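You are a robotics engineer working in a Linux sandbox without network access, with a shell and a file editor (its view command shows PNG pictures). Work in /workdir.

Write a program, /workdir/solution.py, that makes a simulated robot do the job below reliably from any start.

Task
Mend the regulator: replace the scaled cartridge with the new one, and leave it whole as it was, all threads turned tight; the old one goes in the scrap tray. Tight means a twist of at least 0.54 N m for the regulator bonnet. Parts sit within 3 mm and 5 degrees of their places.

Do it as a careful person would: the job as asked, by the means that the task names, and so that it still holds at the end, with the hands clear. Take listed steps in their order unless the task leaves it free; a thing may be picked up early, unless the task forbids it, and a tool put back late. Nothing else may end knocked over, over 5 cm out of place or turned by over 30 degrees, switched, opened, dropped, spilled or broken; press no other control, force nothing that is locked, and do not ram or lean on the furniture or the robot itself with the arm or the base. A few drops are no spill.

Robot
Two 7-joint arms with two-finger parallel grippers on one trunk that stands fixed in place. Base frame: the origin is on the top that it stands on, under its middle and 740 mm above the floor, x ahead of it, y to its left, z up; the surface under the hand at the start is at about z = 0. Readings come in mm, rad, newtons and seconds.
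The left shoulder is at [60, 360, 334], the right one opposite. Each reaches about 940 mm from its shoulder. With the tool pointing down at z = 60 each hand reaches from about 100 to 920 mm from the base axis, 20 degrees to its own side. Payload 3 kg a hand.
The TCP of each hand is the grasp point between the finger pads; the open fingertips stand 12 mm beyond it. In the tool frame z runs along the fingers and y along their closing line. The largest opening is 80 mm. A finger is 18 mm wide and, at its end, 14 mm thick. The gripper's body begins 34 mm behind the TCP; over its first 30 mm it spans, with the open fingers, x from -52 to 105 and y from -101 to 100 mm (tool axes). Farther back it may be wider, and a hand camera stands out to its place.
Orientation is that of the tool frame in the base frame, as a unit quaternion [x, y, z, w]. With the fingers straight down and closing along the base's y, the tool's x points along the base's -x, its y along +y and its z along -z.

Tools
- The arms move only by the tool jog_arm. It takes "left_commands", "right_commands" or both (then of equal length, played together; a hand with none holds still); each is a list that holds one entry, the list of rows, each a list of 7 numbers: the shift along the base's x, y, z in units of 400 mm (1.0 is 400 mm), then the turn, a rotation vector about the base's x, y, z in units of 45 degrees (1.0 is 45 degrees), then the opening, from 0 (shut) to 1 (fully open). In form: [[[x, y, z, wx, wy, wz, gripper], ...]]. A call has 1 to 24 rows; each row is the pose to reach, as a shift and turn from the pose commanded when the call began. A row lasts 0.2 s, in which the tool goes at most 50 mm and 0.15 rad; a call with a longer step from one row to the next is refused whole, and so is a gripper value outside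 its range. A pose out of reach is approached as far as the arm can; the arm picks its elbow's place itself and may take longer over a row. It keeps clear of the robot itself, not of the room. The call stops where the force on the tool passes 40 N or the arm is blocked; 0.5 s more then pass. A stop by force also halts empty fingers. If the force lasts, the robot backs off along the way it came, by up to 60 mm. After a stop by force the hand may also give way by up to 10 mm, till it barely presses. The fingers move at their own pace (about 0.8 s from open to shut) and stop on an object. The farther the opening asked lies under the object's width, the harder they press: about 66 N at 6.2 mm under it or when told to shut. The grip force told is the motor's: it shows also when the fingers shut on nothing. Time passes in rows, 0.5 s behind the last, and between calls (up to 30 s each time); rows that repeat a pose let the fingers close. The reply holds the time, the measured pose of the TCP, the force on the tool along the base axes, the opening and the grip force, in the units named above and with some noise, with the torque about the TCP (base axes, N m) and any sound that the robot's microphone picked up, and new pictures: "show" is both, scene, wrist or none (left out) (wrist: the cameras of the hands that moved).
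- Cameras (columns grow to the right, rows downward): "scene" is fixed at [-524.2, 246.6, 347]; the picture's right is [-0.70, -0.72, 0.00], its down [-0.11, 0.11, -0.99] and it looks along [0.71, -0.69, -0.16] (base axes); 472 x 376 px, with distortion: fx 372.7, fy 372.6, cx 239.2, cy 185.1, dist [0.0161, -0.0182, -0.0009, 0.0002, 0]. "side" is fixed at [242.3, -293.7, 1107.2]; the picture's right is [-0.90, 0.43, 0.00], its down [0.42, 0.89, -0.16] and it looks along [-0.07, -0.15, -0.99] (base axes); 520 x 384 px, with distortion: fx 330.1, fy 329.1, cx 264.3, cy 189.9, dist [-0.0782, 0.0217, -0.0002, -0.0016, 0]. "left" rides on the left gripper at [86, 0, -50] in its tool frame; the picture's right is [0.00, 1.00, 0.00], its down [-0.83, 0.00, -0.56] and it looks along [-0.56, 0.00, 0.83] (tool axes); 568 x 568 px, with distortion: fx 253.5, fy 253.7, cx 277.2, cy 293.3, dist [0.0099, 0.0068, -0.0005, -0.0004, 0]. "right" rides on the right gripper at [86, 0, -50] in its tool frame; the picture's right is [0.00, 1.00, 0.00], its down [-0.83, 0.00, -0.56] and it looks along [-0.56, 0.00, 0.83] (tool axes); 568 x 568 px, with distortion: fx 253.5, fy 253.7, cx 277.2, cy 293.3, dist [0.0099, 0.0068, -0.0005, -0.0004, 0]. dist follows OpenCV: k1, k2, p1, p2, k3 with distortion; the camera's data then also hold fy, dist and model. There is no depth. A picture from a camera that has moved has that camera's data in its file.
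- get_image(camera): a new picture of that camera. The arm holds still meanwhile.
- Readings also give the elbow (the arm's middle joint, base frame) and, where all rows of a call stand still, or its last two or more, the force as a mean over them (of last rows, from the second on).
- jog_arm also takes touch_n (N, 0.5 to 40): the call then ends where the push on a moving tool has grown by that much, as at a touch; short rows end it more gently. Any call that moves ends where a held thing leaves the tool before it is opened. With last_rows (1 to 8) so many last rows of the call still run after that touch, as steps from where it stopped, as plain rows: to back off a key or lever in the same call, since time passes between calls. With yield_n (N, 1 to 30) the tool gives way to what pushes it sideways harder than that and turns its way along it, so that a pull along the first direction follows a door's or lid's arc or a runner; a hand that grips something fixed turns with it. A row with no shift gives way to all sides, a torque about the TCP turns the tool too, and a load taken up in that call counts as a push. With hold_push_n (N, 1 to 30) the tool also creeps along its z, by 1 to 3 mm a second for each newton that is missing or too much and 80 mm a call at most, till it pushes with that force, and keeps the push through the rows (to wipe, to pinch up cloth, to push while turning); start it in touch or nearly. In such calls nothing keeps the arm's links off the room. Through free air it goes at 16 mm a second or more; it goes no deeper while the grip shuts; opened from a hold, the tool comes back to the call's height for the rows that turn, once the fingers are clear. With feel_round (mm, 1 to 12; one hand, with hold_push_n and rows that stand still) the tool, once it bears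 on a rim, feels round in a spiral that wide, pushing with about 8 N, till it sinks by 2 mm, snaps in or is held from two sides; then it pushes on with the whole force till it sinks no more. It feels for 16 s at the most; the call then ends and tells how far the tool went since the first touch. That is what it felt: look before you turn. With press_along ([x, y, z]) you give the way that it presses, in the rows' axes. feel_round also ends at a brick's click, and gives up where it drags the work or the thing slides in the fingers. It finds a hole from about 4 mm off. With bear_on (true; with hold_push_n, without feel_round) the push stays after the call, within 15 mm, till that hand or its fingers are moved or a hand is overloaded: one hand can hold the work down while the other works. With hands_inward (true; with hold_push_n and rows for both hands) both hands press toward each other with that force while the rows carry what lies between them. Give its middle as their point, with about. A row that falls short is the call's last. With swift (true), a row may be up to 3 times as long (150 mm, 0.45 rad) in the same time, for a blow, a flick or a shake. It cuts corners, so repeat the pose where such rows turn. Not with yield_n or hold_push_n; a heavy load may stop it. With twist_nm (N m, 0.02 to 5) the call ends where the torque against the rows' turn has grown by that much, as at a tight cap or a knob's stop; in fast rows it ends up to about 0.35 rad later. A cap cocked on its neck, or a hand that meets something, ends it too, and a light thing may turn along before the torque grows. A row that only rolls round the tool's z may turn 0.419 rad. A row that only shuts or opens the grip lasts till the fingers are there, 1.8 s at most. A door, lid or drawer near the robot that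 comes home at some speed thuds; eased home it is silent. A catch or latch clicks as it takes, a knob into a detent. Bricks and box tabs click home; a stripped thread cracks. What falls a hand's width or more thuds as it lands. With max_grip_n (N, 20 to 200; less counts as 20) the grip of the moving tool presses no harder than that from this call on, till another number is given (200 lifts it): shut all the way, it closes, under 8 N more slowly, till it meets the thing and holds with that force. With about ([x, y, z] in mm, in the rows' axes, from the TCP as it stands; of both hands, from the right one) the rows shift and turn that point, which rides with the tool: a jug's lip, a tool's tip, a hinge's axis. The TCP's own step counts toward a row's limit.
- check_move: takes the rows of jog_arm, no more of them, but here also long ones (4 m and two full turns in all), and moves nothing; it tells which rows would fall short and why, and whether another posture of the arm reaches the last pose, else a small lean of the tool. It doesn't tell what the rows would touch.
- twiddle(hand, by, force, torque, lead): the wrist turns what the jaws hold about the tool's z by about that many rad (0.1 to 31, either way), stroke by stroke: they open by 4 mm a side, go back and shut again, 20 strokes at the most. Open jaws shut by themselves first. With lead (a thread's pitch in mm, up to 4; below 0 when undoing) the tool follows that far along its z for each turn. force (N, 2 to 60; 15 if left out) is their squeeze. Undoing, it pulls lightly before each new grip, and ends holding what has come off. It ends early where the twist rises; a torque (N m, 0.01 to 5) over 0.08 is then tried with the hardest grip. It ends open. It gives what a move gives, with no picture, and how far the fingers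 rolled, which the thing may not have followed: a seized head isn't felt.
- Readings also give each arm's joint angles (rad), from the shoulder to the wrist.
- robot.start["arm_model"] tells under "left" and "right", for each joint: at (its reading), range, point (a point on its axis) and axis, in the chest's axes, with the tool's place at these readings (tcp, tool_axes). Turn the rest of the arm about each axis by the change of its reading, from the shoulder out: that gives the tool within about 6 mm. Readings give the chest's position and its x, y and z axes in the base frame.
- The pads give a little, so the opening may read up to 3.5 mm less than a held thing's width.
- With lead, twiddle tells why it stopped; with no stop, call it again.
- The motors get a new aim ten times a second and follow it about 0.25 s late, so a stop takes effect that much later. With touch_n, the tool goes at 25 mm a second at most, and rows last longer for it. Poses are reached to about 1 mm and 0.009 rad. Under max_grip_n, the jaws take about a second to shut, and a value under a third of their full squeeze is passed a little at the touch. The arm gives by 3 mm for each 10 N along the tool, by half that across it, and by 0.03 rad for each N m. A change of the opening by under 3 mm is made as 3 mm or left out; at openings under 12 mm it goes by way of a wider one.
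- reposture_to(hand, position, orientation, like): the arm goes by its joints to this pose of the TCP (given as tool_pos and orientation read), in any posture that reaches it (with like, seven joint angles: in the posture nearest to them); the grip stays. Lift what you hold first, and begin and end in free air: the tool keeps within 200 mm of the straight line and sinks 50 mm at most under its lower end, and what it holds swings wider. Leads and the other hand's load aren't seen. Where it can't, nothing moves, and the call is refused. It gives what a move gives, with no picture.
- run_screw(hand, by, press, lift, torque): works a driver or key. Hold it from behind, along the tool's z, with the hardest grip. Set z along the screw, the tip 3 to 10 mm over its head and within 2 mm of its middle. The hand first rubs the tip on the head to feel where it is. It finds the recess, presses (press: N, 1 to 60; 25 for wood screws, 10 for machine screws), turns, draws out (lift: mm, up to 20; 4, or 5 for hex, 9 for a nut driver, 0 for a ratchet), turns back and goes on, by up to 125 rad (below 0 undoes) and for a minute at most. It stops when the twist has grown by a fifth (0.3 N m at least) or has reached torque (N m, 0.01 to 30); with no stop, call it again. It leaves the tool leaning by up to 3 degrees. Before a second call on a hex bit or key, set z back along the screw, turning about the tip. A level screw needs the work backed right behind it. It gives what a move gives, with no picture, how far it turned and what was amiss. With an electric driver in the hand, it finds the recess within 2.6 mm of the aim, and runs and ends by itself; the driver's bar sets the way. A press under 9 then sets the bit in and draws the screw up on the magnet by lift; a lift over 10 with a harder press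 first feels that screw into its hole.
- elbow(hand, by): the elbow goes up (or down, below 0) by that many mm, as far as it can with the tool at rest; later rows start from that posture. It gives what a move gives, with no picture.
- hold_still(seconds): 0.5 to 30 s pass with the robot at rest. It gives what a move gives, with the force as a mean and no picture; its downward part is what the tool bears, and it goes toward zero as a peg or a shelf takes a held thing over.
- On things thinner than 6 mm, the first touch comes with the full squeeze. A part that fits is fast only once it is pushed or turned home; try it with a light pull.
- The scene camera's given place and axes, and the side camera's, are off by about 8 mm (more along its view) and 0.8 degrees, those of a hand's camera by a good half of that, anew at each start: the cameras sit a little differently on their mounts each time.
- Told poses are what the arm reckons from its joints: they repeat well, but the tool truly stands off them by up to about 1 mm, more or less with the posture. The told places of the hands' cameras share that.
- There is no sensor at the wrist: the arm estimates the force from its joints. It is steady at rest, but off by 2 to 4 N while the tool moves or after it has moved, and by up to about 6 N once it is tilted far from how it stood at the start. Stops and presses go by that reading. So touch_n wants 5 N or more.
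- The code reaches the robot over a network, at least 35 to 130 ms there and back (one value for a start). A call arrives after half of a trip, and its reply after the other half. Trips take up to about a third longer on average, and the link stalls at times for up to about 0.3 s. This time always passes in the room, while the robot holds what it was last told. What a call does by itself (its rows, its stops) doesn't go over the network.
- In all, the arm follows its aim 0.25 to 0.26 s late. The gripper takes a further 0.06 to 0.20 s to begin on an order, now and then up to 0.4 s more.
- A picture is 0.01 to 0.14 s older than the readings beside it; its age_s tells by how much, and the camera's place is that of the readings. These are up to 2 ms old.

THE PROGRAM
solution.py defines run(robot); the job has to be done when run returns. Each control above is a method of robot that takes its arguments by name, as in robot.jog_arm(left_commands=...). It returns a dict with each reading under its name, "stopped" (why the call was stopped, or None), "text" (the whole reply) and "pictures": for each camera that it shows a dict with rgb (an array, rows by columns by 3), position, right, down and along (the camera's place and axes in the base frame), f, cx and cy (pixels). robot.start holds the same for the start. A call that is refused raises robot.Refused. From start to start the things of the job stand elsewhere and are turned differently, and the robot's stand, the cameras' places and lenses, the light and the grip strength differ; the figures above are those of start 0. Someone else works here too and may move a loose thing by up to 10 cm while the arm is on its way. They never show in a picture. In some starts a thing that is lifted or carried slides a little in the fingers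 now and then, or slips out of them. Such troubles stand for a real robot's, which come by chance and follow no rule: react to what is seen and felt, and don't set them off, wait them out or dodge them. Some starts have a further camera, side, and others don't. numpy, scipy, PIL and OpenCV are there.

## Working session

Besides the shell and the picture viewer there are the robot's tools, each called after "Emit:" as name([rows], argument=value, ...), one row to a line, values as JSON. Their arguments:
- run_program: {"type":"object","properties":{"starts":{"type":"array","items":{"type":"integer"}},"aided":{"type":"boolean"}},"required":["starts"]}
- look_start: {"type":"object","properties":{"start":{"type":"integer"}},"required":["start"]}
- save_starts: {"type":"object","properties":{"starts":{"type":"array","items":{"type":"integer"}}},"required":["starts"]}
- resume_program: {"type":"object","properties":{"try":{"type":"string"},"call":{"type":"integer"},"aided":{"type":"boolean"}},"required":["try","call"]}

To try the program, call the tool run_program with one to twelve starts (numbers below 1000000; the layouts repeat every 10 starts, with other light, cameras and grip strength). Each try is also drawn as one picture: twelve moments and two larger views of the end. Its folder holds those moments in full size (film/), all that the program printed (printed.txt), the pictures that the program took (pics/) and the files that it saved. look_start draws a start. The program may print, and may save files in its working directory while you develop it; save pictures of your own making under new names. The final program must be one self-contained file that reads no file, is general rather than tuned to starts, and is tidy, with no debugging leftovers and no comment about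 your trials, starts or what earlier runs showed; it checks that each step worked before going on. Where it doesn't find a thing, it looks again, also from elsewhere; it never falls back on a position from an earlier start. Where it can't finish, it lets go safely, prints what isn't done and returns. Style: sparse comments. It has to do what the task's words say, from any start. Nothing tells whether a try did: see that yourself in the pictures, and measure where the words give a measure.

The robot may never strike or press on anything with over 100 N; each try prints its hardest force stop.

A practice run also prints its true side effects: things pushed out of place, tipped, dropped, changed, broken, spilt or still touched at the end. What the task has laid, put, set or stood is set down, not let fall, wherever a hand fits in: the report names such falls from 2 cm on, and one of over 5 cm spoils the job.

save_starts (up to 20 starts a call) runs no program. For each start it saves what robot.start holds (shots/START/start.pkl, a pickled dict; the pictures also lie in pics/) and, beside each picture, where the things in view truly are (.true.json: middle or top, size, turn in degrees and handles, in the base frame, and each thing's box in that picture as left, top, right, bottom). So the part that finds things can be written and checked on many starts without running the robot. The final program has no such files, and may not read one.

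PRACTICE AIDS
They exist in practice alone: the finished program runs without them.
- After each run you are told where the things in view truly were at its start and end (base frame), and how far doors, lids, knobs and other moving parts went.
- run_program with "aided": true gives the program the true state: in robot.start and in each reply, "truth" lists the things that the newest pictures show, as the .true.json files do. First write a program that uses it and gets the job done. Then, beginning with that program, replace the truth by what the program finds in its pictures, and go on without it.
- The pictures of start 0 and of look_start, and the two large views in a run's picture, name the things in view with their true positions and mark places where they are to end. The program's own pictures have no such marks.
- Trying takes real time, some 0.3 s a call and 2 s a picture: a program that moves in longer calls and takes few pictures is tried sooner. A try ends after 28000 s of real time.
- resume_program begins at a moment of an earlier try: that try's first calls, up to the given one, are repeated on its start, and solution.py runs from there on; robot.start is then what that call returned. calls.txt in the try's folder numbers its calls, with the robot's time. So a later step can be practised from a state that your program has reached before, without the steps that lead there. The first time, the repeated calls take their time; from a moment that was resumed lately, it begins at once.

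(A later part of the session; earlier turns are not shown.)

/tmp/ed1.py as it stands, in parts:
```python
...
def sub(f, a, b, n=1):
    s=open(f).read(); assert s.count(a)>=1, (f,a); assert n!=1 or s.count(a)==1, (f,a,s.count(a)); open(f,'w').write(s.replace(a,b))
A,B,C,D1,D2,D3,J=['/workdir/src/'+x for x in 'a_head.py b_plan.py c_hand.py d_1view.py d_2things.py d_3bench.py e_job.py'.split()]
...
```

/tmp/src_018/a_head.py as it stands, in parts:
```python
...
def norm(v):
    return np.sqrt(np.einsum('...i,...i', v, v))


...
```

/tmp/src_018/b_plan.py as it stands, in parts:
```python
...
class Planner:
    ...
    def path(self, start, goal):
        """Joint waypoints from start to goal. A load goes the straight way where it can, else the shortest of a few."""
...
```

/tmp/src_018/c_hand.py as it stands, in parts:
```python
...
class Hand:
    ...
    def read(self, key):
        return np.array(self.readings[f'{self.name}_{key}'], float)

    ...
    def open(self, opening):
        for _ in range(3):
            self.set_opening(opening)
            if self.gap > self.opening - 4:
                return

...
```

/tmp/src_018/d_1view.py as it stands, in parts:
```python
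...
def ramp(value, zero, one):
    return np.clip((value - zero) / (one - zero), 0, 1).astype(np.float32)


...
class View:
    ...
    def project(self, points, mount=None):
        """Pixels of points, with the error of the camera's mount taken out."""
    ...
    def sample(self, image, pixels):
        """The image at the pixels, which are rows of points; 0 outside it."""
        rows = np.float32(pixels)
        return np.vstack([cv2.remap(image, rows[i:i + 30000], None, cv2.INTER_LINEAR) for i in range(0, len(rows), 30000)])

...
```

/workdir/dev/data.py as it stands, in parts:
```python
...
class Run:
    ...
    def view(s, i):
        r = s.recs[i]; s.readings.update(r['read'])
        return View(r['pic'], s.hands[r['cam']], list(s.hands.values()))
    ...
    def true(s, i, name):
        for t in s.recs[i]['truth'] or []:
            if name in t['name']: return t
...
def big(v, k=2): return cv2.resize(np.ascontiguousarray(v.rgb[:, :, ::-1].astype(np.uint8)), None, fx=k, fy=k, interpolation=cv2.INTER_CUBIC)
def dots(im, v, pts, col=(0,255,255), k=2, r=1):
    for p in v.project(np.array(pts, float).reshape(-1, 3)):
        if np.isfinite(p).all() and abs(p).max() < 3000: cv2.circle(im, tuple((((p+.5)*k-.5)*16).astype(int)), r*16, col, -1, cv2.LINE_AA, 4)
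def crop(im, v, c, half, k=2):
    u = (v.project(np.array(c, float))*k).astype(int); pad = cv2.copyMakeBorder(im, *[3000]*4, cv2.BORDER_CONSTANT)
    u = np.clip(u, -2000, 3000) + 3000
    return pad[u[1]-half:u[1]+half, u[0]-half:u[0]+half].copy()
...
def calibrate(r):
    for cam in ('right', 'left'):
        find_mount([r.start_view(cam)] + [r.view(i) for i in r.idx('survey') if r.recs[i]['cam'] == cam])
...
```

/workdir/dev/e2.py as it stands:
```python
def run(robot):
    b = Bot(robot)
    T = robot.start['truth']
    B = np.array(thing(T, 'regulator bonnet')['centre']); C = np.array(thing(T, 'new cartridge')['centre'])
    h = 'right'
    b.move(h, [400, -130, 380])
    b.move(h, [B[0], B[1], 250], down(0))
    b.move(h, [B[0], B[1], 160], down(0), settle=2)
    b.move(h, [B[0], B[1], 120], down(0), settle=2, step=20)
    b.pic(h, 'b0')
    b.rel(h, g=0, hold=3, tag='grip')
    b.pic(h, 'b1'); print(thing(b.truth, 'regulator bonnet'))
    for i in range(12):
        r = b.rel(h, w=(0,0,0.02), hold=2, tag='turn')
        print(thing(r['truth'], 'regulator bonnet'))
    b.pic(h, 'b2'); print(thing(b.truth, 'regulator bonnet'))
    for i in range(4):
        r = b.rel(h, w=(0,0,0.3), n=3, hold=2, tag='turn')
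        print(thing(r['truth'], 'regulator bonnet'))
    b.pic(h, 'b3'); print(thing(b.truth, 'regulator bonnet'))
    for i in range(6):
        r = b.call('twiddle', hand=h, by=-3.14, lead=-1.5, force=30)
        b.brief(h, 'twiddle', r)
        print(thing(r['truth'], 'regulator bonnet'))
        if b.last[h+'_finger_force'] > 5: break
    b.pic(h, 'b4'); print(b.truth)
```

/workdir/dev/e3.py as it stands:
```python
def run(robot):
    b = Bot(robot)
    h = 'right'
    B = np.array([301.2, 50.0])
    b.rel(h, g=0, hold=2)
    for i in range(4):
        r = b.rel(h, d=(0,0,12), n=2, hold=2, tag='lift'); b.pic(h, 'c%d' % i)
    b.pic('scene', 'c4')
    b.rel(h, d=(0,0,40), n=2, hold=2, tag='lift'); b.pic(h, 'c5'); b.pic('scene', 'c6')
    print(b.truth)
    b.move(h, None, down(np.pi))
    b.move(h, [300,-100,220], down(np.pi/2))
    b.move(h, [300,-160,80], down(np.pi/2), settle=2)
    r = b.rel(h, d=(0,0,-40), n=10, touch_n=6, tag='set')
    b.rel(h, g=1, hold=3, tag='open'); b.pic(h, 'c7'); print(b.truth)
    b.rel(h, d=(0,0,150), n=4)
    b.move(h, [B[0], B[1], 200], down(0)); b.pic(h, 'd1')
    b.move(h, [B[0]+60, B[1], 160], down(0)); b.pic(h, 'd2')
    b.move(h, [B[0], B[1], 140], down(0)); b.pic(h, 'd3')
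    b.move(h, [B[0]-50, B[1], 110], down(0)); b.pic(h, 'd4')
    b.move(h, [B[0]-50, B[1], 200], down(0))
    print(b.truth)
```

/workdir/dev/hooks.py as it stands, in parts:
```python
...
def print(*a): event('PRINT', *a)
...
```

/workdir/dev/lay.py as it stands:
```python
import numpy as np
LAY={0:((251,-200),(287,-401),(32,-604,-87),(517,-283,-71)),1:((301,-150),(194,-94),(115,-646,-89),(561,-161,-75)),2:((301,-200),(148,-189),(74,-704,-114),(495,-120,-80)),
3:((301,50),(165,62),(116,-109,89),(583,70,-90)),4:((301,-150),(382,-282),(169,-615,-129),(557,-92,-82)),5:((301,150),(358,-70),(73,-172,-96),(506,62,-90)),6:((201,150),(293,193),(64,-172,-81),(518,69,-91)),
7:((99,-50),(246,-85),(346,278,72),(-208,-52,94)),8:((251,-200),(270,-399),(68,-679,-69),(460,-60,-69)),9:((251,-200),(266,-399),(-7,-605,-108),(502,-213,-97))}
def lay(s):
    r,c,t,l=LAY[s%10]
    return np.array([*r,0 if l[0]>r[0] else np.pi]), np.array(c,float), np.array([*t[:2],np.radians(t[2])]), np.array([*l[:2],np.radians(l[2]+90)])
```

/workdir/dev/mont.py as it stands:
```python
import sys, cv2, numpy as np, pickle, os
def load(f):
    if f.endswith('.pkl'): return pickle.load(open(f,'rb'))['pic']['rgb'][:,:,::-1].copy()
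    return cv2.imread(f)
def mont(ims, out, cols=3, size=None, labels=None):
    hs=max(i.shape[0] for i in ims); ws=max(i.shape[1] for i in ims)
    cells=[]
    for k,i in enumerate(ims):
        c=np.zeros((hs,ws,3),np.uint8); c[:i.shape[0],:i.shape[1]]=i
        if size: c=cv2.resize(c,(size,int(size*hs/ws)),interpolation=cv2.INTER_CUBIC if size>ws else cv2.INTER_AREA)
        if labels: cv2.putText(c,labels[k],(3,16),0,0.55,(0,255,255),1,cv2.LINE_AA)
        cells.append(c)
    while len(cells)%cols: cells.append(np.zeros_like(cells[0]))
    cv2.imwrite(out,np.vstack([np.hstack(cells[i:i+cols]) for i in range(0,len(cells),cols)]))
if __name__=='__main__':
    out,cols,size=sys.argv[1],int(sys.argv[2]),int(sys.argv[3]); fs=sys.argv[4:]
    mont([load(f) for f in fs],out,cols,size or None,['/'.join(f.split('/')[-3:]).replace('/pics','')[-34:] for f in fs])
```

```bash
cd /workdir; sed -n 331,640p src/e_job.py
```

```text
                hand.toward(end, orientation, step=3.0, touch=13)
                return True
        return False

    def choose_grasp(self, part, goals, touch):
        """A hand, a grasp and its station, and a station at one of the goals if the part's held point can be put there."""
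        place = self.bench.places[part]
        beside = ['regulator' if part in self.bench.stack else part.name]
        best = -np.inf,
        for n, ((most, handicap, grasp), hand) in enumerate(product(self.ranked_grasps(part, beside), (self.main, self.other(self.main)))):
            if most > best[0] + 1 + n / 10:
                yaw = None if grasp.turn is None else place.yaw + grasp.turn
                source = self.station(hand, grip_point(part, place, grasp), beside, yaw, grasp.lean, opening=grasp.opening)
                goal = source.room >= 3 and grasp.final is not None and self.best_station(hand, goals, touch, grasp.final, source.q)
                direct = goal and goal.room >= 6
                merit = min(source.room, goal.room if direct else 20, 20) - handicap - 20 * (grasp.final is not None and not direct)
                if source.room >= 3 and merit > best[0]:
                    best = merit, hand, grasp, source, direct and goal
        return best[1:]

    def lift(self, part, goals, touch):
        """Picks a part up; gives the hand and its station at a goal. A part that defies the fingers is pushed for the next try."""
        xy, on_bench = self.bench.places[part].xy, part not in self.bench.stack
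        stubborn = len(self.tried_at(part, xy)) % 4 == 3
        try:
            for self.slack in (0, 6, 12):
                choice = self.choose_grasp(part, goals, touch)
                if on_bench and (stubborn or not choice) and self.nudge(part):
                    break
                if choice:
                    hand, grasp, source, goal = choice
                    self.tried_grasps.append((part, xy, grasp))
                    self.pick(hand, part, source, grasp)
                    return hand, goal
        finally:
            self.slack = 0
        self.bench.lose(part, xy)
        raise Trouble(f'the {part.name} is out of clear reach', 3)

    def fetch(self, part, goals, touch):
        """A part that cannot be taken to a goal at once is put in the open, for the next try."""
        hand, goal = self.lift(part, goals, touch)
        if not goal:
            self.park(hand, self.hands)
            raise Trouble(f'the {part.name} cannot be taken all the way')
        return hand, goal

    def set_down(self, hand, station, z, touch):
        """Lowers the held part until it rests, which should be on a top at the height z; gives its Place."""
        part, grasp, orientation = hand.part, hand.grasp, down(station.yaw, station.lean)
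        position = at(station.xy, z + grasp.stance.z - (orientation @ grasp.point)[2])
        self.descend(hand, position + 24 * UP, orientation, touch)
        if not hand.feel(at(position, z), orientation, step=0.8, expected=position[2]) or hand.pos[2] > position[2] + 14:
            raise Trouble(f'the {part.name} did not come to rest')
        yaw = 0.0 if grasp.stance.rise == UPRIGHT else grasp.stance.yaw + hand.yaw
        place = Place((hand.pos + hand.rot @ grasp.point)[:2], yaw, grasp.stance.rise, z + grasp.stance.z)
        hand.release()
        return place

    def lay_ready(self, hand, positions):
        """A station at which a lying part is put down so that the next grasp has room to stand it up."""
        stance = hand.grasp.stance
        for position, grasp, taker in product(positions, grasps(hand.part, stance)[:3], self.hands):
            source = self.station(taker, position, [], lean=grasp.lean)
            if source.room > 18:
                station = self.station(hand, position, [], source.yaw - grasp.turn - stance.yaw, hand.grasp.lean)
                if station.room > 10:
                    return station
        return None

    def park(self, hand, takers=None):
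        """Puts the held part on the mat, the way it was when picked up."""
        part, stance = hand.part, hand.grasp.stance
        spots = []
        for xy in self.bench.spots(takers or [hand]):
            if len(spots) < 12 and all(norm(xy - other) > 60 for other in spots + self.tried_spots):
                spots.append(xy)
        if not spots:
            raise Trouble(f'no free place for the {part.name}')
        positions = [at(xy, max(stance.z, 17)) for xy in spots]
        station = stance.rise != UPRIGHT and self.lay_ready(hand, positions) or self.best_station(hand, positions, [], hand.grasp.lean)
        self.tried_spots.append(station.xy)
        self.visit(hand, station)
        if not self.bench.is_bare(self.look(hand), station.xy):
            raise Trouble(f'no free place for the {part.name}')
        self.bench.put(part, self.set_down(hand, station, 0, []))
        self.rise(hand)

    def fit(self, part, blocked, seated, force=LIGHT):
        """Lowers a part into the regulator until its foot is at the height seated; where it lands at blocked, feels round."""
        self.recall(part)
        if self.bench.foot(part) < seated + 4:
            return
        goal = at(self.bench.regulator, seated + part.hold)
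        hand, station = self.fetch(part, [goal], ['regulator'])
        self.visit(hand, station)
        orientation = down(station.yaw, station.lean)
        home = goal - orientation @ hand.grasp.point
        self.descend(hand, home + (blocked - seated + 15) * UP, orientation, ['regulator'])
        for offset in SEARCH:
            hand.go(at(home + offset, hand.pos[2]), orientation, within=0.5)
            hand.feel(home + offset - (8 + force / 3) * UP, orientation, force, 1.0, home[2])
            # A part that has slid in the fingers hangs lower, so that the hand stops higher.
            if hand.pos[2] - home[2] < min(blocked - seated - 3.5, 16):
                self.bench.seat(part, seated)
                hand.release()
                self.rise(hand)
                return
            hand.shift(4 * UP)
        raise Trouble(f'the {part.name} does not go in')

    # The bonnet's thread

    def reach_bonnet(self):
        if self.main is None:
            strokes, hand = self.choose_main()
            self.visit(hand, strokes)
            views = []
            for way in (-0.4, 0.4):
                hand.go(at(strokes.xy, HOVER), down(strokes.yaw + way * strokes.sweep))
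                views.append(self.look(hand))
            self.bench.see_regulator(views)
            self.strokes, self.main = strokes, hand
        self.approach(self.main, BONNET, self.strokes, straight(BONNET))
        return self.main, self.strokes

    def regrip(self, way):
        """Takes the bonnet afresh, at this share of the stroke from its middle."""
        hand, place = self.main, self.bench.places[BONNET]
        hand.open(BONNET.width + PLAY)
        hand.tie_aim()
        hand.go(at(place.xy, place.z), down(self.strokes.yaw + way * self.strokes.sweep), turn_step=0.14)
        hand.grip(BONNET, BONNET.width)

    def follow_thread(self, turn):
        self.bench.seat(BONNET, np.clip(self.bench.foot(BONNET) + LEAD * turn / TURN, BONNET.seat, THREAD_START + 1))

    def centre(self, grips):
        """Shut fingers stand evenly about the bonnet, which tells where its axis is along their closing line."""
        hand, pose = self.main, self.bench.regulator
        grips.append((hand.rot[:2, 1], hand.pos[:2]))
        lines = np.array([line for line, _ in grips])
        offsets = np.array([line @ (xy - pose[:2]) for line, xy in grips])
        self.bench.move_regulator(pose + at(np.linalg.solve(lines.T @ lines + 0.02 * np.eye(2), lines.T @ offsets), 0))

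    def unscrew(self):
        hand, strokes = self.reach_bonnet()
        grips = []
        for way in (0.5, -0.1):
            self.regrip(way)
            self.centre(grips)
        for stroke in range(int(6 * TURN / strokes.sweep)):
            self.regrip(-0.5)
            self.centre(grips)
            if hand.shift((LEAD * strokes.sweep / TURN + 1.5) * UP, strokes.sweep * UP, turn_step=0.25 if stroke else 0.1):
                raise Trouble('the bonnet does not turn')
            self.centre(grips)
            self.follow_thread(strokes.sweep)
            if self.bench.foot(BONNET) > THREAD_START - 2 and not hand.shift(12 * UP, step=1.5, touch=7):
                self.bench.seat(BONNET, hand.pos[2] - BONNET.hold)
                self.hold(hand, BONNET, straight(BONNET))
                self.rise(hand)
                return
        raise Trouble('the bonnet does not come off')

    def tighten(self, slack):
        """Turns on in small steps while the thread resists; True once it is tight, or the fingers slip at a twist high enough."""
        twists = []
        for _ in range(11):
            self.main.shift((0, 0, 0), -0.04 * UP)
            twists.append(self.main.twist - slack)
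            if min(twists[-2:]) > TIGHT - 0.1 and twists[-1] > TIGHT and len(twists) > 1:
                return True
            if len(twists) > 2 and max(twists[-3:]) < 0.25:
                return False
        return np.mean(twists[-5:]) > TIGHT - 0.15

    def screw_on(self):
        self.fit(BONNET, 89, THREAD_START)
        hand, strokes = self.reach_bonnet()
        slack = []
        for _ in range(int(7 * TURN / strokes.sweep)):
            self.regrip(0.5)
            slack.append(hand.twist)
            left, before = self.bench.foot(BONNET) - BONNET.seat, hand.yaw
            stopped = hand.shift(-(LEAD * strokes.sweep / TURN + 0.7) * UP, -strokes.sweep * UP,
                                 turn_step=0.16 if left > 1.5 else 0.1, twist_nm=0.3)
            turn = (before - hand.yaw + 0.3) % TURN - 0.3
            self.follow_thread(-turn)
            if stopped and turn < strokes.sweep - 0.45 and self.tighten(np.mean(slack)):
                if left - LEAD * turn / TURN > 2.5:
                    break
                hand.open(BONNET.width + PLAY)
                self.rise(hand)
                return
        hand.open(BONNET.width + PLAY)
        self.rise(hand)
        self.unscrew()
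        raise Trouble('the bonnet does not run home on its thread')

    # The steps

    def take_bonnet_off(self):
        self.recall(BONNET)
        if BONNET in self.bench.stack:
            self.unscrew()
            self.park(self.main)

    def take_spring_out(self):
        self.recall(SPRING)
        if SPRING in self.bench.stack:
            hand, _ = self.lift(SPRING, [at(self.bench.regulator, SPRING.seat + SPRING.hold)], ['regulator'])
            self.park(hand)

    def scrap_old(self):
        def places():
            return placed([(0, 0, 0), (0, 25, 0), (0, -25, 0), (12, 0, 0), (-12, 0, 0)], bench.tray) + (RAISED + height) * UP
        bench = self.bench
        self.recall(OLD)
        if self.scrapped:
            return
        _, height = stance_of(OLD, bench.places[OLD])
        hand, station = self.fetch(OLD, places(), ['tray'])
        for _ in range(4):
            self.visit(hand, station)
            bench.see_tray(self.look(hand))
            if norm(places()[:, :2] - station.xy).min() < 10:
                bench.put(OLD, self.set_down(hand, station, RAISED, ['tray']))
                self.scrapped = True
                self.rise(hand)
                return
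            station = self.best_station(hand, places(), ['tray'], station.lean)
        raise Trouble('the scrap tray does not stay in its place')

    def fit_new(self):
        self.fit(NEW, 74, NEW.seat, FIRM)
        self.check_home(NEW, press=True)

    def fit_spring(self):
        self.fit(SPRING, 93, SPRING.seat)
        self.check_home(SPRING)

    def check_home(self, part, press=False):
        self.probe(part, press)
        if self.bench.foot(part) > part.seat + 2.5:
            raise Trouble(f'the {part.name} does not go home')

    def stand_clear(self):
        for hand in self.hands:
            self.retire(hand)

    def recover(self):
        """After a trouble: the hands come up, and a part that is still held goes onto the bench."""
        for hand in self.hands:
            if hand.lost:
                self.bench.lose(hand.lost, hand.pos[:2], STRAY)
                hand.lost = None
            if hand.part in self.bench.stack:
                hand.release()
            self.rise(hand)
            if hand.part:
                self.park(hand)

    def let_go(self):
        """Lowers what cannot be parked onto whatever is under it."""
        for hand in self.hands:
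            if hand.part and hand.feel(at(hand.pos, 0), hand.aim_rot):
                hand.release()
                self.rise(hand)

    def attempt(self, step, tries):
        """Gives None when the step has worked, else its last trouble."""
        trouble = None
        while tries > 0:
            try:
                if trouble:
                    self.recover()
                return step()
            except Trouble as found:
                trouble = found
                tries -= found.tries
        return trouble

    def run(self):
        steps = [('find the regulator, the scrap tray and the new cartridge', self.survey, 8),
                 ('take the bonnet off', self.take_bonnet_off, 8),
                 ('take the spring out', self.take_spring_out, 8),
                 ('put the old cartridge in the scrap tray', self.scrap_old, 16),
                 ('fit the new cartridge', self.fit_new, 16),
                 ('fit the spring', self.fit_spring, 16),
                 ('screw the bonnet on tight', self.screw_on, 16),
                 ('move the hands clear', self.stand_clear, 3)]
        for n, (name, step, tries) in enumerate(steps):
            trouble = self.attempt(step, tries)
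            if trouble:
                if self.attempt(self.recover, 3):
                    self.attempt(self.let_go, 1)
                elif step == self.scrap_old and OLD not in self.bench.stack:
                    print(f'Not done, as {trouble}: {name}.')
                    continue
                print(f'Stopped, as {trouble}. Not done: ' + '; '.join(name for name, _, _ in steps[n:]) + '.')
                return


def run(robot):
    Job(robot).run()
```

```bash
cd /workdir; for n in 118 120 121; do echo "=== $n"; grep '^!!' runs/018_start$n/log.txt | grep -v 'heard\|MOVED\|slipped out' | cut -c4-150; done
```

```text
=== 118
64 INJECT bonnet [ 250.  -200.2  214.8]
85 FIND bonnet [268.  76.  21.] -0.2 true [270.0, 79.0, 22.0] 103 n 85 rel [ 19. 279.  22.]
95 INJECT spring [224.  -74.6 223.8]
113 FIND spring [217. -51.  21.] 1.6 true [218.0, -50.0, 21.0] 0 n 113 rel [-33. 150.  21.]
130 INJECT old cartridge [ 250.8 -199.8  215.1]
279 FIND old cartridge [ 450. -356.   18.] 0.2 true [447.0, -374.0, 18.0] 80 n 279 rel [ 197. -174.   18.]
289 TROUBLE the old cartridge is not where it was
380 FIND old cartridge [583. 299.  18.] 0.2 true [447.0, -374.0, 18.0] 80 n 380 rel [ 197. -174.   18.]
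391 TROUBLE the old cartridge is not where it was
476 FIND old cartridge [584. 309.  18.] 0.2 true [447.0, -374.0, 18.0] 80 n 476 rel [ 197. -174.   18.]
482 TROUBLE the old cartridge is not where it was
508 FIND old cartridge [656. 224.  18.] 0.2 true [447.0, -374.0, 18.0] 80 n 508 rel [ 197. -174.   18.]
513 TROUBLE the old cartridge is not where it was
542 FIND old cartridge [656. 239.  18.] 0.2 true [447.0, -374.0, 18.0] 80 n 542 rel [ 197. -174.   18.]
548 TROUBLE the old cartridge is not where it was
580 FIND old cartridge [584. 299.  18.] 0.2 true [447.0, -374.0, 18.0] 80 n 580 rel [ 197. -174.   18.]
586 TROUBLE the old cartridge is not where it was
660 FIND old cartridge [ 597. -132.   18.] 0.2 true [447.0, -374.0, 18.0] 80 n 660 rel [ 197. -174.   18.]
660 TROUBLE the old cartridge is out of clear reach
701 TROUBLE the old cartridge is not to be seen
701 FIND old cartridge None None true [447.0, -374.0, 18.0] 80 n 701 rel [ 197. -174.   18.]
PRINT Not done, as the old cartridge is not to be seen: put the old cartridge in the scrap tray.
715 TROUBLE the fingers did not find the new cartridge
736 FIND new cartridge [ 268. -399.   28.] 1.6 true [270.0, -399.0, 28.0] 0 n 736 rel [  20. -199.   28.]
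748 INJECT new cartridge [ 269.6 -401.3  140.1]
766 FIND new cartridge [ 312. -429.   18.] 0.2 true [312.0, -428.0, 18.0] 80 n 766 rel [  62. -228.   18.]
788 TROUBLE the new cartridge cannot be taken all the way
816 TROUBLE the new cartridge cannot be taken all the way
896 INJECT bonnet [260.3 197.5 265.2]
988 FIND bonnet [ 445. -369.   41.] 1.6 true [438.0, 92.0, 25.0] 103 n 988 rel [187. 292.  25.]
1003 TROUBLE the fingers did not find the bonnet
1086 FIND bonnet [ 448. -371.   41.] 1.6 true [438.0, 92.0, 25.0] 103 n 1086 rel [187. 292.  25.]
1095 TROUBLE the fingers did not find the bonnet
1174 FIND bonnet [678. 188.  21.] -0.2 true [438.0, 92.0, 25.0] 103 n 1174 rel [187. 292.  25.]
1174 TROUBLE the bonnet is out of clear reach
1203 FIND bonnet [678. 177.  21.] -0.2 true [438.0, 92.0, 25.0] 103 n 1203 rel [187. 292.  25.]
1203 TROUBLE the bonnet is out of clear reach
1232 FIND bonnet [677. 189.  21.] -0.2 true [438.0, 92.0, 25.0] 103 n 1232 rel [187. 292.  25.]
1232 TROUBLE the bonnet is out of clear reach
1257 FIND bonnet [678. 169.  21.] -0.2 true [438.0, 92.0, 25.0] 103 n 1257 rel [187. 292.  25.]
1257 TROUBLE the bonnet is out of clear reach
1290 FIND bonnet [678. 168.  21.] -0.2 true [438.0, 92.0, 25.0] 103 n 1290 rel [187. 292.  25.]
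1290 TROUBLE the bonnet is out of clear reach
PRINT Stopped, as the bonnet is out of clear reach. Not done: screw the bonnet on tight; move the hands clear.
END t3236 calls 1290 cpu 1343
=== 120
63 t_off>unscrew>_jr>rise>go stopped in row 4 (left hand): the held thing left the tool; the commanded pose is now the measured one
90 INJECT bonnet [375.4 -57.8 320.7]
101 FIND bonnet [521.  29.  21.] -0.2 true [521.0, 30.0, 22.0] 103 n 101 rel [269. 230.  22.]
111 INJECT spring [ 251.8 -198.8  214.5]
130 FIND spring [477. 260.  12.] 0.0 true [478.0, 261.0, 13.0] 90 n 130 rel [225. 461.  13.]
144 INJECT old cartridge [ 251.2 -199.3  215.2]
172 TROUBLE the fingers met something over the old cartridge
197 TROUBLE the fingers met something over the old cartridge
222 TROUBLE the fingers did not find the old cartridge
245 tch>park>visit>travel>_hs stopped (left hand): the held thing left the tool; the commanded pose is now the measured one
325 FIND old cartridge [146. -30.  18.] 0.2 true [156.0, -22.0, 18.0] 80 n 325 rel [-96. 177.  18.]
329 TROUBLE the old cartridge is not where it was
422 FIND old cartridge [143. -23.  18.] 0.2 true [156.0, -22.0, 18.0] 80 n 422 rel [-96. 177.  18.]
428 TROUBLE the old cartridge is not where it was
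517 FIND old cartridge [146. -17.  18.] 0.2 true [156.0, -22.0, 18.0] 80 n 517 rel [-96. 177.  18.]
526 TROUBLE the old cartridge is not where it was
599 TROUBLE the old cartridge is not to be seen
599 FIND old cartridge None None true [156.0, -22.0, 18.0] 80 n 599 rel [-96. 177.  18.]
688 FIND old cartridge [145. -28.  18.] 0.2 true [156.0, -22.0, 18.0] 80 n 688 rel [-96. 177.  18.]
698 TROUBLE the old cartridge is not where it was
797 FIND old cartridge [148. -17.  18.] 0.2 true [156.0, -22.0, 18.0] 80 n 797 rel [-96. 177.  18.]
803 TROUBLE the old cartridge is not where it was
PRINT Not done, as the old cartridge is not where it was: put the old cartridge in the scrap tray.
820 INJECT new cartridge [206.1  24.7 215.4]
840 FIND new cartridge [ 288. -403.   28.] 1.6 true [287.0, -401.0, 28.0] 0 n 840 rel [  36. -202.   28.]
886 INJECT spring [463.4 266.1 215. ]
899 FIND spring [421. 158.  12.] 0.0 true [422.0, 157.0, 13.0] 90 n 899 rel [169. 357.  13.]
944 INJECT bonnet [550.9  39.6 214.6]
955 FIND bonnet [516. 172.  21.] -0.2 true [514.0, 172.0, 22.0] 103 n 955 rel [261. 372.  22.]
968 fetch>lift>pick>_jr>go stopped in row 4 (left hand): the held thing left the tool; the commanded pose is now the measured one
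979 FIND bonnet [518. 155.  21.] -0.2 true [519.0, 156.0, 22.0] 103 n 979 rel [266. 356.  22.]
998 TROUBLE the bonnet cannot be taken all the way
END t2559 calls 1072 cpu 721
=== 121
65 INJECT bonnet [427.7  12.5 318.2]
79 FIND bonnet [444. -58.  21.] -0.2 true [446.0, -58.0, 22.0] 103 n 79 rel [145.  92.  22.]
88 INJECT spring [392.8 135.  210.9]
105 FIND spring [382. 126.  12.] 0.0 true [381.0, 127.0, 13.0] 90 n 105 rel [ 80. 277.  13.]
123 INJECT old cartridge [ 334.4 -263.6  203.8]
149 FIND old cartridge [ 254. -339.   18.] 0.2 true [253.0, -338.0, 18.0] 80 n 149 rel [ -48. -188.   18.]
156 TROUBLE the old cartridge is not where it was
275 FIND old cartridge [ 254. -338.   18.] 0.2 true [253.0, -338.0, 18.0] 80 n 275 rel [ -48. -188.   18.]
282 TROUBLE the old cartridge is not where it was
433 FIND old cartridge [ 271. -338.   18.] 0.2 true [253.0, -338.0, 18.0] 80 n 433 rel [ -48. -188.   18.]
450 TROUBLE the scrap tray is not where it was
455 TROUBLE no free place for the old cartridge
457 TROUBLE no free place for the old cartridge
460 ver>park>visit>travel>_hs stopped (right hand): the held thing left the tool; the commanded pose is now the measured one
539 FIND old cartridge [ 365. -282.   18.] 0.2 true [367.0, -281.0, 18.0] 80 n 539 rel [  66. -131.   18.]
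550 TROUBLE the old cartridge is not where it was
712 FIND old cartridge [ 377. -282.   18.] 0.2 true [367.0, -281.0, 18.0] 80 n 712 rel [  66. -131.   18.]
716 TROUBLE the old cartridge is not where it was
855 FIND old cartridge [ 367. -266.   18.] 0.2 true [367.0, -281.0, 18.0] 80 n 855 rel [  66. -131.   18.]
863 TROUBLE the old cartridge is not where it was
985 FIND old cartridge [ 367. -293.   18.] 0.2 true [367.0, -281.0, 18.0] 80 n 985 rel [  66. -131.   18.]
994 TROUBLE the old cartridge is not where it was
1144 FIND old cartridge [ 366. -285.   18.] 0.2 true [367.0, -281.0, 18.0] 80 n 1144 rel [  66. -131.   18.]
1161 TROUBLE the scrap tray is not where it was
1174 TROUBLE the old cartridge is not where it was
1246 FIND old cartridge [ 608. -388.   18.] 0.2 true [301.0, -613.0, 18.0] 80 n 1246 rel [  -0. -463.   18.]
1252 TROUBLE the old cartridge is not where it was
1272 FIND old cartridge [ 579. -378.   18.] 0.2 true [301.0, -613.0, 18.0] 80 n 1272 rel [  -0. -463.   18.]
1272 TROUBLE the old cartridge is out of clear reach
PRINT Not done, as the old cartridge is out of clear reach: put the old cartridge in the scrap tray.
1278 TROUBLE the new cartridge has been moved
1286 TROUBLE the new cartridge has been moved
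1293 TROUBLE the new cartridge has been moved
1298 TROUBLE the new cartridge has been moved
1309 INJECT new cartridge [ 320.1 -623.2  215.3]
1320 FIND new cartridge [ 432. -572.   18.] 0.2 true [194.0, -94.0, 28.0] 0 n 1320 rel [-107.   56.   28.]
1326 TROUBLE the new cartridge has been moved
1330 TROUBLE the new cartridge has been moved
1335 TROUBLE the new cartridge is not where it was
1343 FIND new cartridge [ 431. -571.   18.] 0.2 true [194.0, -94.0, 28.0] 0 n 1343 rel [-107.   56.   28.]
1355 _new>fit>visit>travel>_hs stopped (right hand): the held thing left the tool; the commanded pose is now the measured one
1373 FIND new cartridge [193. -95.  28.] 1.6 true [194.0, -94.0, 28.0] 0 n 1373 rel [-107.   56.   28.]
1418 INJECT spring [326.1 -60.4 207.2]
1439 FIND spring [ 461. -139.   12.] 0.0 true [459.0, -138.0, 13.0] 90 n 1439 rel [158.  12.  13.]
1457 tch>park>visit>travel>_hs stopped (left hand): the held thing left the tool; the commanded pose is now the measured one
1469 FIND spring [271. 247.  12.] 0.0 true [270.0, 248.0, 13.0] 90 n 1469 rel [-31. 398.  13.]
1512 TROUBLE the right hand was stopped on its way (stopped in row 6 (right hand): the force on the tool changed by as much as was asked; the comma
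1521 FIND bonnet [441. -56.  21.] -0.2 true [446.0, -56.0, 21.0] 102 n 1521 rel [145.  94.  21.]
1530 TROUBLE the bonnet is out of clear reach
1540 FIND bonnet [423.  21.  21.] -0.2 true [423.0, 23.0, 21.0] 102 n 1540 rel [122. 173.  21.]
1552 TROUBLE the fingers did not find the bonnet
1566 FIND bonnet [421.   6.  21.] -0.2 true [423.0, 5.0, 22.0] 102 n 1566 rel [122. 155.  22.]
1579 fetch>lift>pick>_jr>go stopped in row 4 (left hand): the held thing left the tool; the commanded pose is now the measured one
1590 FIND bonnet [370. 127.  21.] -0.2 true [369.0, 127.0, 22.0] 103 n 1590 rel [ 68. 277.  22.]
1602 INJECT bonnet [365.4 120.8 215.3]
1615 FIND bonnet [369. 140.  21.] -0.2 true [368.0, 141.0, 22.0] 103 n 1615 rel [ 67. 291.  22.]
END t4029 calls 1688 cpu 1355
```

```bash
cd /workdir; cat dev/data.py; cat /tmp/e2.py; cat /tmp/e3.py
```

```text
import sys, glob, pickle, time, re, types, numpy as np
sys.path.insert(0,'/workdir/dev')
import os
SRC=os.environ.get('SRC','/workdir/src')
for _f in ['a_head','b_plan','c_hand']+[x.split('/')[-1][:-3] for x in sorted(glob.glob(SRC+'/d_*.py'))]:
    exec(compile(open(f'{SRC}/{_f}.py').read(), _f, 'exec'))
from lay import lay
np.set_printoptions(precision=2, suppress=True, linewidth=200)
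class Run:
    def __init__(s, d, most=60):
        s.d = d; s.n = int(d.split('start')[-1]); s.reg, s.new, s.tray, s.leaf = lay(s.n)
        s.start = pickle.load(open(glob.glob(d+'/p00*.pkl')[0], 'rb'))
        s.readings = dict(s.start); robot = types.SimpleNamespace(start=s.start)
        s.hands = {h: Hand(robot, h, s.readings) for h in ('right', 'left')}
        s.files = sorted([f for f in glob.glob(d+'/p*.pkl') if 'p00' not in f], key=lambda f: int(re.findall(r'p(\d+)\.pkl', f)[0]))
        s.recs = [pickle.load(open(f, 'rb')) for f in s.files[:most]]
    def view(s, i):
        r = s.recs[i]; s.readings.update(r['read'])
        return View(r['pic'], s.hands[r['cam']], list(s.hands.values()))
    def start_view(s, cam):
        s.readings.update(s.start)
        return View(s.start['pictures'][cam], s.hands[cam], list(s.hands.values()))
    def idx(s, word): return [i for i, r in enumerate(s.recs) if word in r['who']]
    def true(s, i, name):
        for t in s.recs[i]['truth'] or []:
            if name in t['name']: return t
def runs(*pats):
    for p in pats or ('009*', '011*'):
        for d in sorted(glob.glob('/workdir/runs/'+p)): yield Run(d)
def big(v, k=2): return cv2.resize(np.ascontiguousarray(v.rgb[:, :, ::-1].astype(np.uint8)), None, fx=k, fy=k, interpolation=cv2.INTER_CUBIC)
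def dots(im, v, pts, col=(0,255,255), k=2, r=1):
    for p in v.project(np.array(pts, float).reshape(-1, 3)):
        if np.isfinite(p).all() and abs(p).max() < 3000: cv2.circle(im, tuple((((p+.5)*k-.5)*16).astype(int)), r*16, col, -1, cv2.LINE_AA, 4)
def crop(im, v, c, half, k=2):
    u = (v.project(np.array(c, float))*k).astype(int); pad = cv2.copyMakeBorder(im, *[3000]*4, cv2.BORDER_CONSTANT)
    u = np.clip(u, -2000, 3000) + 3000
    return pad[u[1]-half:u[1]+half, u[0]-half:u[0]+half].copy()
from mont import mont
def calibrate(r):
    for cam in ('right', 'left'):
        find_mount([r.start_view(cam)] + [r.view(i) for i in r.idx('survey') if r.recs[i]['cam'] == cam])
def tactile(r):
    L = [l for l in open(r.d + '/log.txt') if 'unscrew>grip' in l]
    P = np.array([eval(re.search(r'\[[^\]]*\]', l).group(0)) for l in L[3:]])
    return P[:, :2].mean(0) if len(P) else np.zeros(2)
def setdowns(r):
    out={}
    try: L=open(r.d+'/log.txt').read().split('\n')
    except: return out
    for l in L:
        if 'park>set_down>feel' in l and 'STOP' in l and not l.startswith('!!'):
            g=float(re.search(r' g ([\d.]+)',l).group(1)); out['bonnet' if g>29 else 'spring']=np.array(eval(re.search(r'\[[^\]]*\]', l).group(0)))[:2]
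    return out
def rebuild(r):
    """Bench as the survey gave it."""
    H=list(r.hands.values()); b=Bench(H); f='/tmp/cache_'+r.d.split('/')[-1]+'.pkl'; keys='bare seen top regulator tray leaflet'.split()
    V=[r.start_view(c) for c in ("right","left")]+[r.view(i) for i in r.idx("survey")][:4]; b.V=V
    if os.path.exists(f):
        c=pickle.load(open(f,'rb'))
        for h,m in zip(H,c['mount']): h.mount=m
        for k in keys: setattr(b,k,c[k])
    else:
        calibrate(r); b.read(V); pickle.dump({'mount':[h.mount for h in H],**{k:getattr(b,k) for k in keys}},open(f,'wb'))
    for p in (OLD,SPRING,BONNET): b.seat(p,p.seat)
    b.put(NEW,Place(r.new,0,UPRIGHT,53.5)); b.note_clutter(V); return b
NAMES={NEW:'new cartridge',OLD:'scaled cartridge',SPRING:'regulator spring',BONNET:'regulator bonnet'}
def sync(r,i,b,target):
    """Puts the parts where they were last truly seen."""
    seen=r.recs[i]['seen']
    for p,nm in NAMES.items():
        b.take(p); t=seen.get(nm)
        if p is target or not t: continue
        c=np.array(t['centre'])
        if norm(c[:2]-b.regulator[:2])<10: b.seat(p,p.seat)
        elif t.get('tilt',0)<20 and c[2]<50: b.put(p,Place(c[:2],0,UPRIGHT,p.hold))
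def middle(part,place): return at(place.xy,place.z)+(part.height/2-part.hold)*axis_of(place.yaw,place.rise)
# true and false scores for a part: e2.py PART OUT [most per run]
import sys; sys.path.insert(0,'/workdir/dev')
from data import *
cv2.setNumThreads(1)
part=next(p for p in NAMES if p.name.startswith(sys.argv[1])); most=int(sys.argv[3]) if len(sys.argv)>3 else 4
C=[c for c in pickle.load(open('/tmp/cases.pkl','rb')) if c[2]==part.name and not '012_' in c[0]]
res={}
for d in sorted({c[0] for c in C}):
    cs=[c for c in C if c[0]==d]
    r=Run(d,45); b=rebuild(r)
    if '016_start68' in d: cs=[(*c[:3],np.array((371,236,21.)),*c[4:]) for c in cs if c[1] in (14,15,17,19)]
    if '016_start70' in d: cs=cs[:2]
    ap=[c for c in cs if c[5]=='appr'][:1]; fi=[c for c in cs if c[5]=='find']
    cs=ap+[fi[k] for k in sorted(set(np.linspace(0,len(fi)-1,min(len(fi),most)).astype(int)))]
    for _,i,_,c,tilt,kind in cs:
        if r.recs[i]['truth']: sync(r,i,b,part)
        else:
            for p in NAMES: b.take(p)
            b.seat(NEW,38); b.put(OLD,Place(b.tray[:2],0,UPRIGHT,58))
            if 'bonnet' in setdowns(r): b.put(BONNET,Place(setdowns(r)['bonnet'],0,UPRIGHT,56))
        v=r.view(i); up=tilt<20
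        t0=time.process_time()
        s,p=b.seek(part,[v],c[:2],40,part.stances)
        err=e2=np.nan; right=False
        if p:
            right=(p.rise==UPRIGHT)==up; err=norm((middle_of(part,p)-c)[:2])
            pose,sh=trace([v],round_rim(part,p[2:]),np.r_[p.xy,p.yaw],(contrast(part) if 'contrast' in globals() else ('thing','mat')),(5,3,2))
            e2=norm((middle_of(part,p._replace(xy=pose[:2],yaw=pose[2]))-c)[:2])
        vis=v.sample(v.clear,v.project(c[None,None]))[0,0]
        f=(0,None)
        if kind=='find':
            v=r.view(i); b.fixed['x']=pillar(c,part.height/2+18,part.height+4)
            f=b.seek(part,[v],c[:2],800,part.stances); b.fixed.pop('x')
        res[d[-11:],i]=dict(s=float(s),err=err,e2=e2,right=right,f=float(f[0]),fp=f[1],up=up,kind=kind,vis=vis,c=c,t=time.process_time()-t0)
pickle.dump({k:{a:(tuple(x) if a=='fp' and x else x) for a,x in v.items()} for k,v in res.items()},open(sys.argv[2],'wb'))
import sys,pickle,numpy as np
np.set_printoptions(precision=2,suppress=True,linewidth=200)
for f in sys.argv[1:]:
    R=pickle.load(open(f,'rb')); print(f)
    for kind in ('appr','find'):
        for up in (True,False):
            V=[v for v in R.values() if v['kind']==kind and v['up']==up and v['vis']>0.9]
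            if V: print('  ',kind,'U' if up else 'L',len(V),'score',np.percentile([v['s'] for v in V],[0,10,25,50,90]),'right %.2f'%np.mean([v['right'] for v in V]),'err',np.nanpercentile([v['e2'] for v in V if v['right']] or [0],[50,90,100]))
    F=[v['f'] for v in R.values() if v['kind']=='find']
    if F: print('   false',len(F),np.percentile(F,[50,75,90,95,100]),'t',np.mean([v['t'] for v in R.values()]).round(1))
```

```bash
cd /workdir; cat > /tmp/o1.py <<'EOF'
import sys; sys.path.insert(0,'/workdir/dev')
from data import *
ims=[]
for d in sys.argv[2:]:
    r=Run('runs/'+d,200); calibrate(r); n=0
    for i,rec in enumerate(r.recs):
        t=r.true(i,'scaled')
        if t and t.get('tilt',0)>40 and 'scrap' in rec['who']+'scrap':
            c=np.array(t['centre']); v=r.view(i); 
            if norm(c-v.origin)>330 or v.sample(v.clear,v.project(c[None,None]))[0,0]<0.9: continue
            im=big(v,3); dots(im,v,[c],k=3); cr=crop(im,v,c,110,3)
            L=[crop(cv2.resize(np.uint8(255*np.dstack([v.layers[a],v.layers[b],v.layers[e]])),None,fx=3,fy=3),v,c,110,3) for a,b,e in (('thing','brown','brass'),)]
            cv2.putText(cr,f'{d[-3:]} {i} {rec["who"][-12:]}',(2,14),0,0.45,(255,255,255))
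            ims.append(np.hstack([cr]+L)); n+=1
            if n>=6: break
while len(ims)%3: ims.append(ims[0]*0)
cv2.imwrite(sys.argv[1],np.vstack([np.hstack(ims[i:i+3]) for i in range(0,len(ims),3)]))
EOF
python3 /tmp/o1.py view/o1.png 018_start118 018_start120 018_start121
```

```text
(no output)
```

View /workdir/view/o1.png

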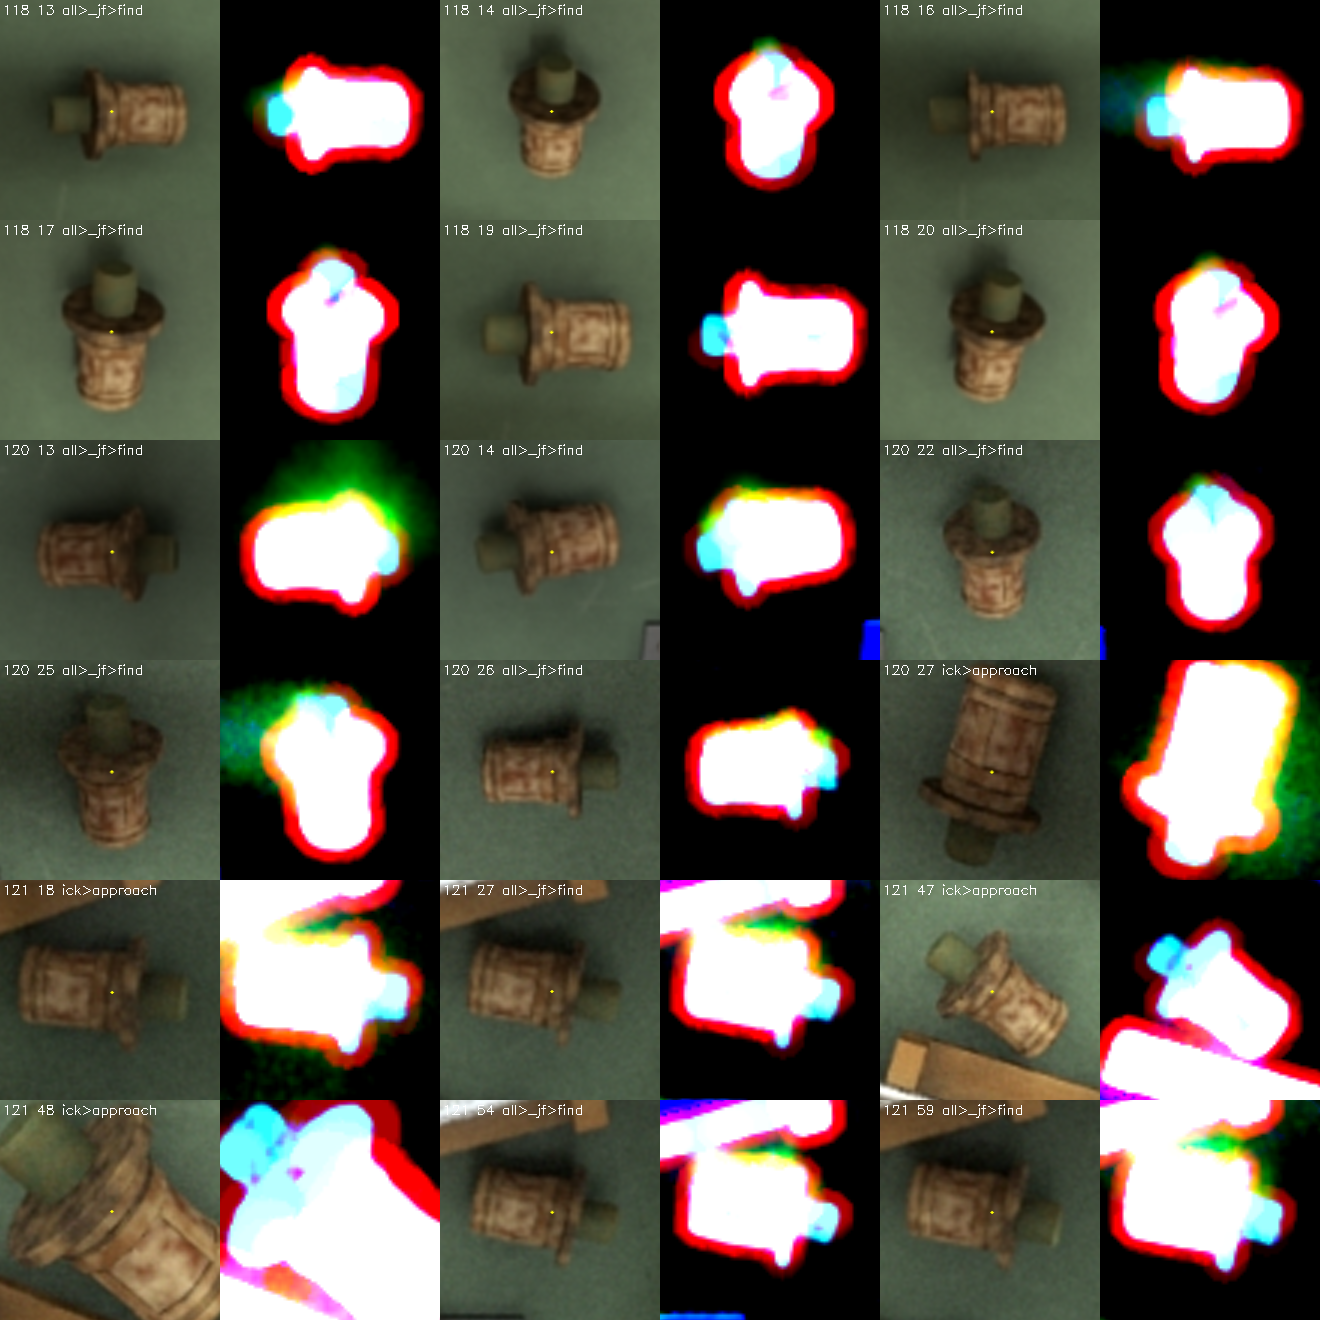

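```bash
cd /workdir; python3 - <<'EOF'
exec(open('/tmp/ed1.py').read())
sub(D1,"return np.clip((value - zero) / (one - zero), 0, 1).astype(np.float32)","return np.clip((np.float32(value) - zero) / (one - zero), 0, 1)")
EOF
diff /tmp/src_016/d_1view.py src/d_1view.py; python3 /tmp/o1.py view/o1.png 018_start118 018_start120 018_start121
python3 - <<'EOF'
import numpy as np
print(np.__version__)
print((np.clip((np.float32(np.zeros((2,2))) - 0.1) / (0.3 - 0.1), 0, 1)).dtype)
EOF
```

```text
6c6
<     return np.clip((value - zero) / (one - zero), 0, 1).astype(np.float32)
---
>     return np.clip((np.float32(value) - zero) / (one - zero), 0, 1)
28c28
<         self.hand, self.rgb = hand, np.float32(picture['rgb'])
---
>         self.hand, self.rgb = hand, np.asarray(picture['rgb'])
41a42,44
>     def closed(self, image, millimetres):
>         return cv2.morphologyEx(image, cv2.MORPH_CLOSE, disc(1 + millimetres * self.scale))
> 
43,45c46
<         def closed(image, millimetres):
<             return cv2.morphologyEx(image, cv2.MORPH_CLOSE, disc(1 + millimetres * self.scale))
<         red, green, blue = np.moveaxis(np.log(cv2.GaussianBlur(self.rgb, (0, 0), 0.7) + 4), 2, 0)
---
>         red, green, blue = np.moveaxis(np.log(cv2.GaussianBlur(np.float32(self.rgb), (0, 0), 0.7) + 4), 2, 0)
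48,49c49,50
<         grey = np.log(cv2.GaussianBlur(self.rgb.mean(2), (0, 0), 0.6) + 25)
<         fine = (closed(grey, 2.5) + closed(-grey, 2.5)) / (0.72 + self.scale / 2)
---
>         grey = np.log(cv2.GaussianBlur(self.rgb.mean(2, np.float32), (0, 0), 0.6) + 25)
>         fine = (self.closed(grey, 2.5) + self.closed(-grey, 2.5)) / (0.72 + self.scale / 2)
51c52
<         thing, wiry = closed(np.maximum(tinted, ramp(fine, 0.09, 0.18)), 2.5), closed(ramp(fine, 0.07, 0.2), 2.5)
---
>         thing = self.closed(np.maximum(tinted, ramp(fine, 0.09, 0.18)), 2.5)
55c56
<         return {'thing': thing, 'mat': 1 - thing, 'wiry': wiry, 'smooth': 1 - wiry, 'black': black, 'lit': 1 - black,
---
>         return {'thing': thing, 'mat': 1 - thing, 'wiry': self.closed(ramp(fine, 0.07, 0.2), 6), 'black': black, 'lit': 1 - black,
58c59
<                 'motley': closed(np.max([bluish, ramp(light, -0.2, -0.7) * tinted, brass], 0), 8)}
---
>                 'motley': self.closed(np.max([bluish, ramp(light, -0.2, -0.7) * tinted, brass], 0), 8)}
2.3.5
float32
```

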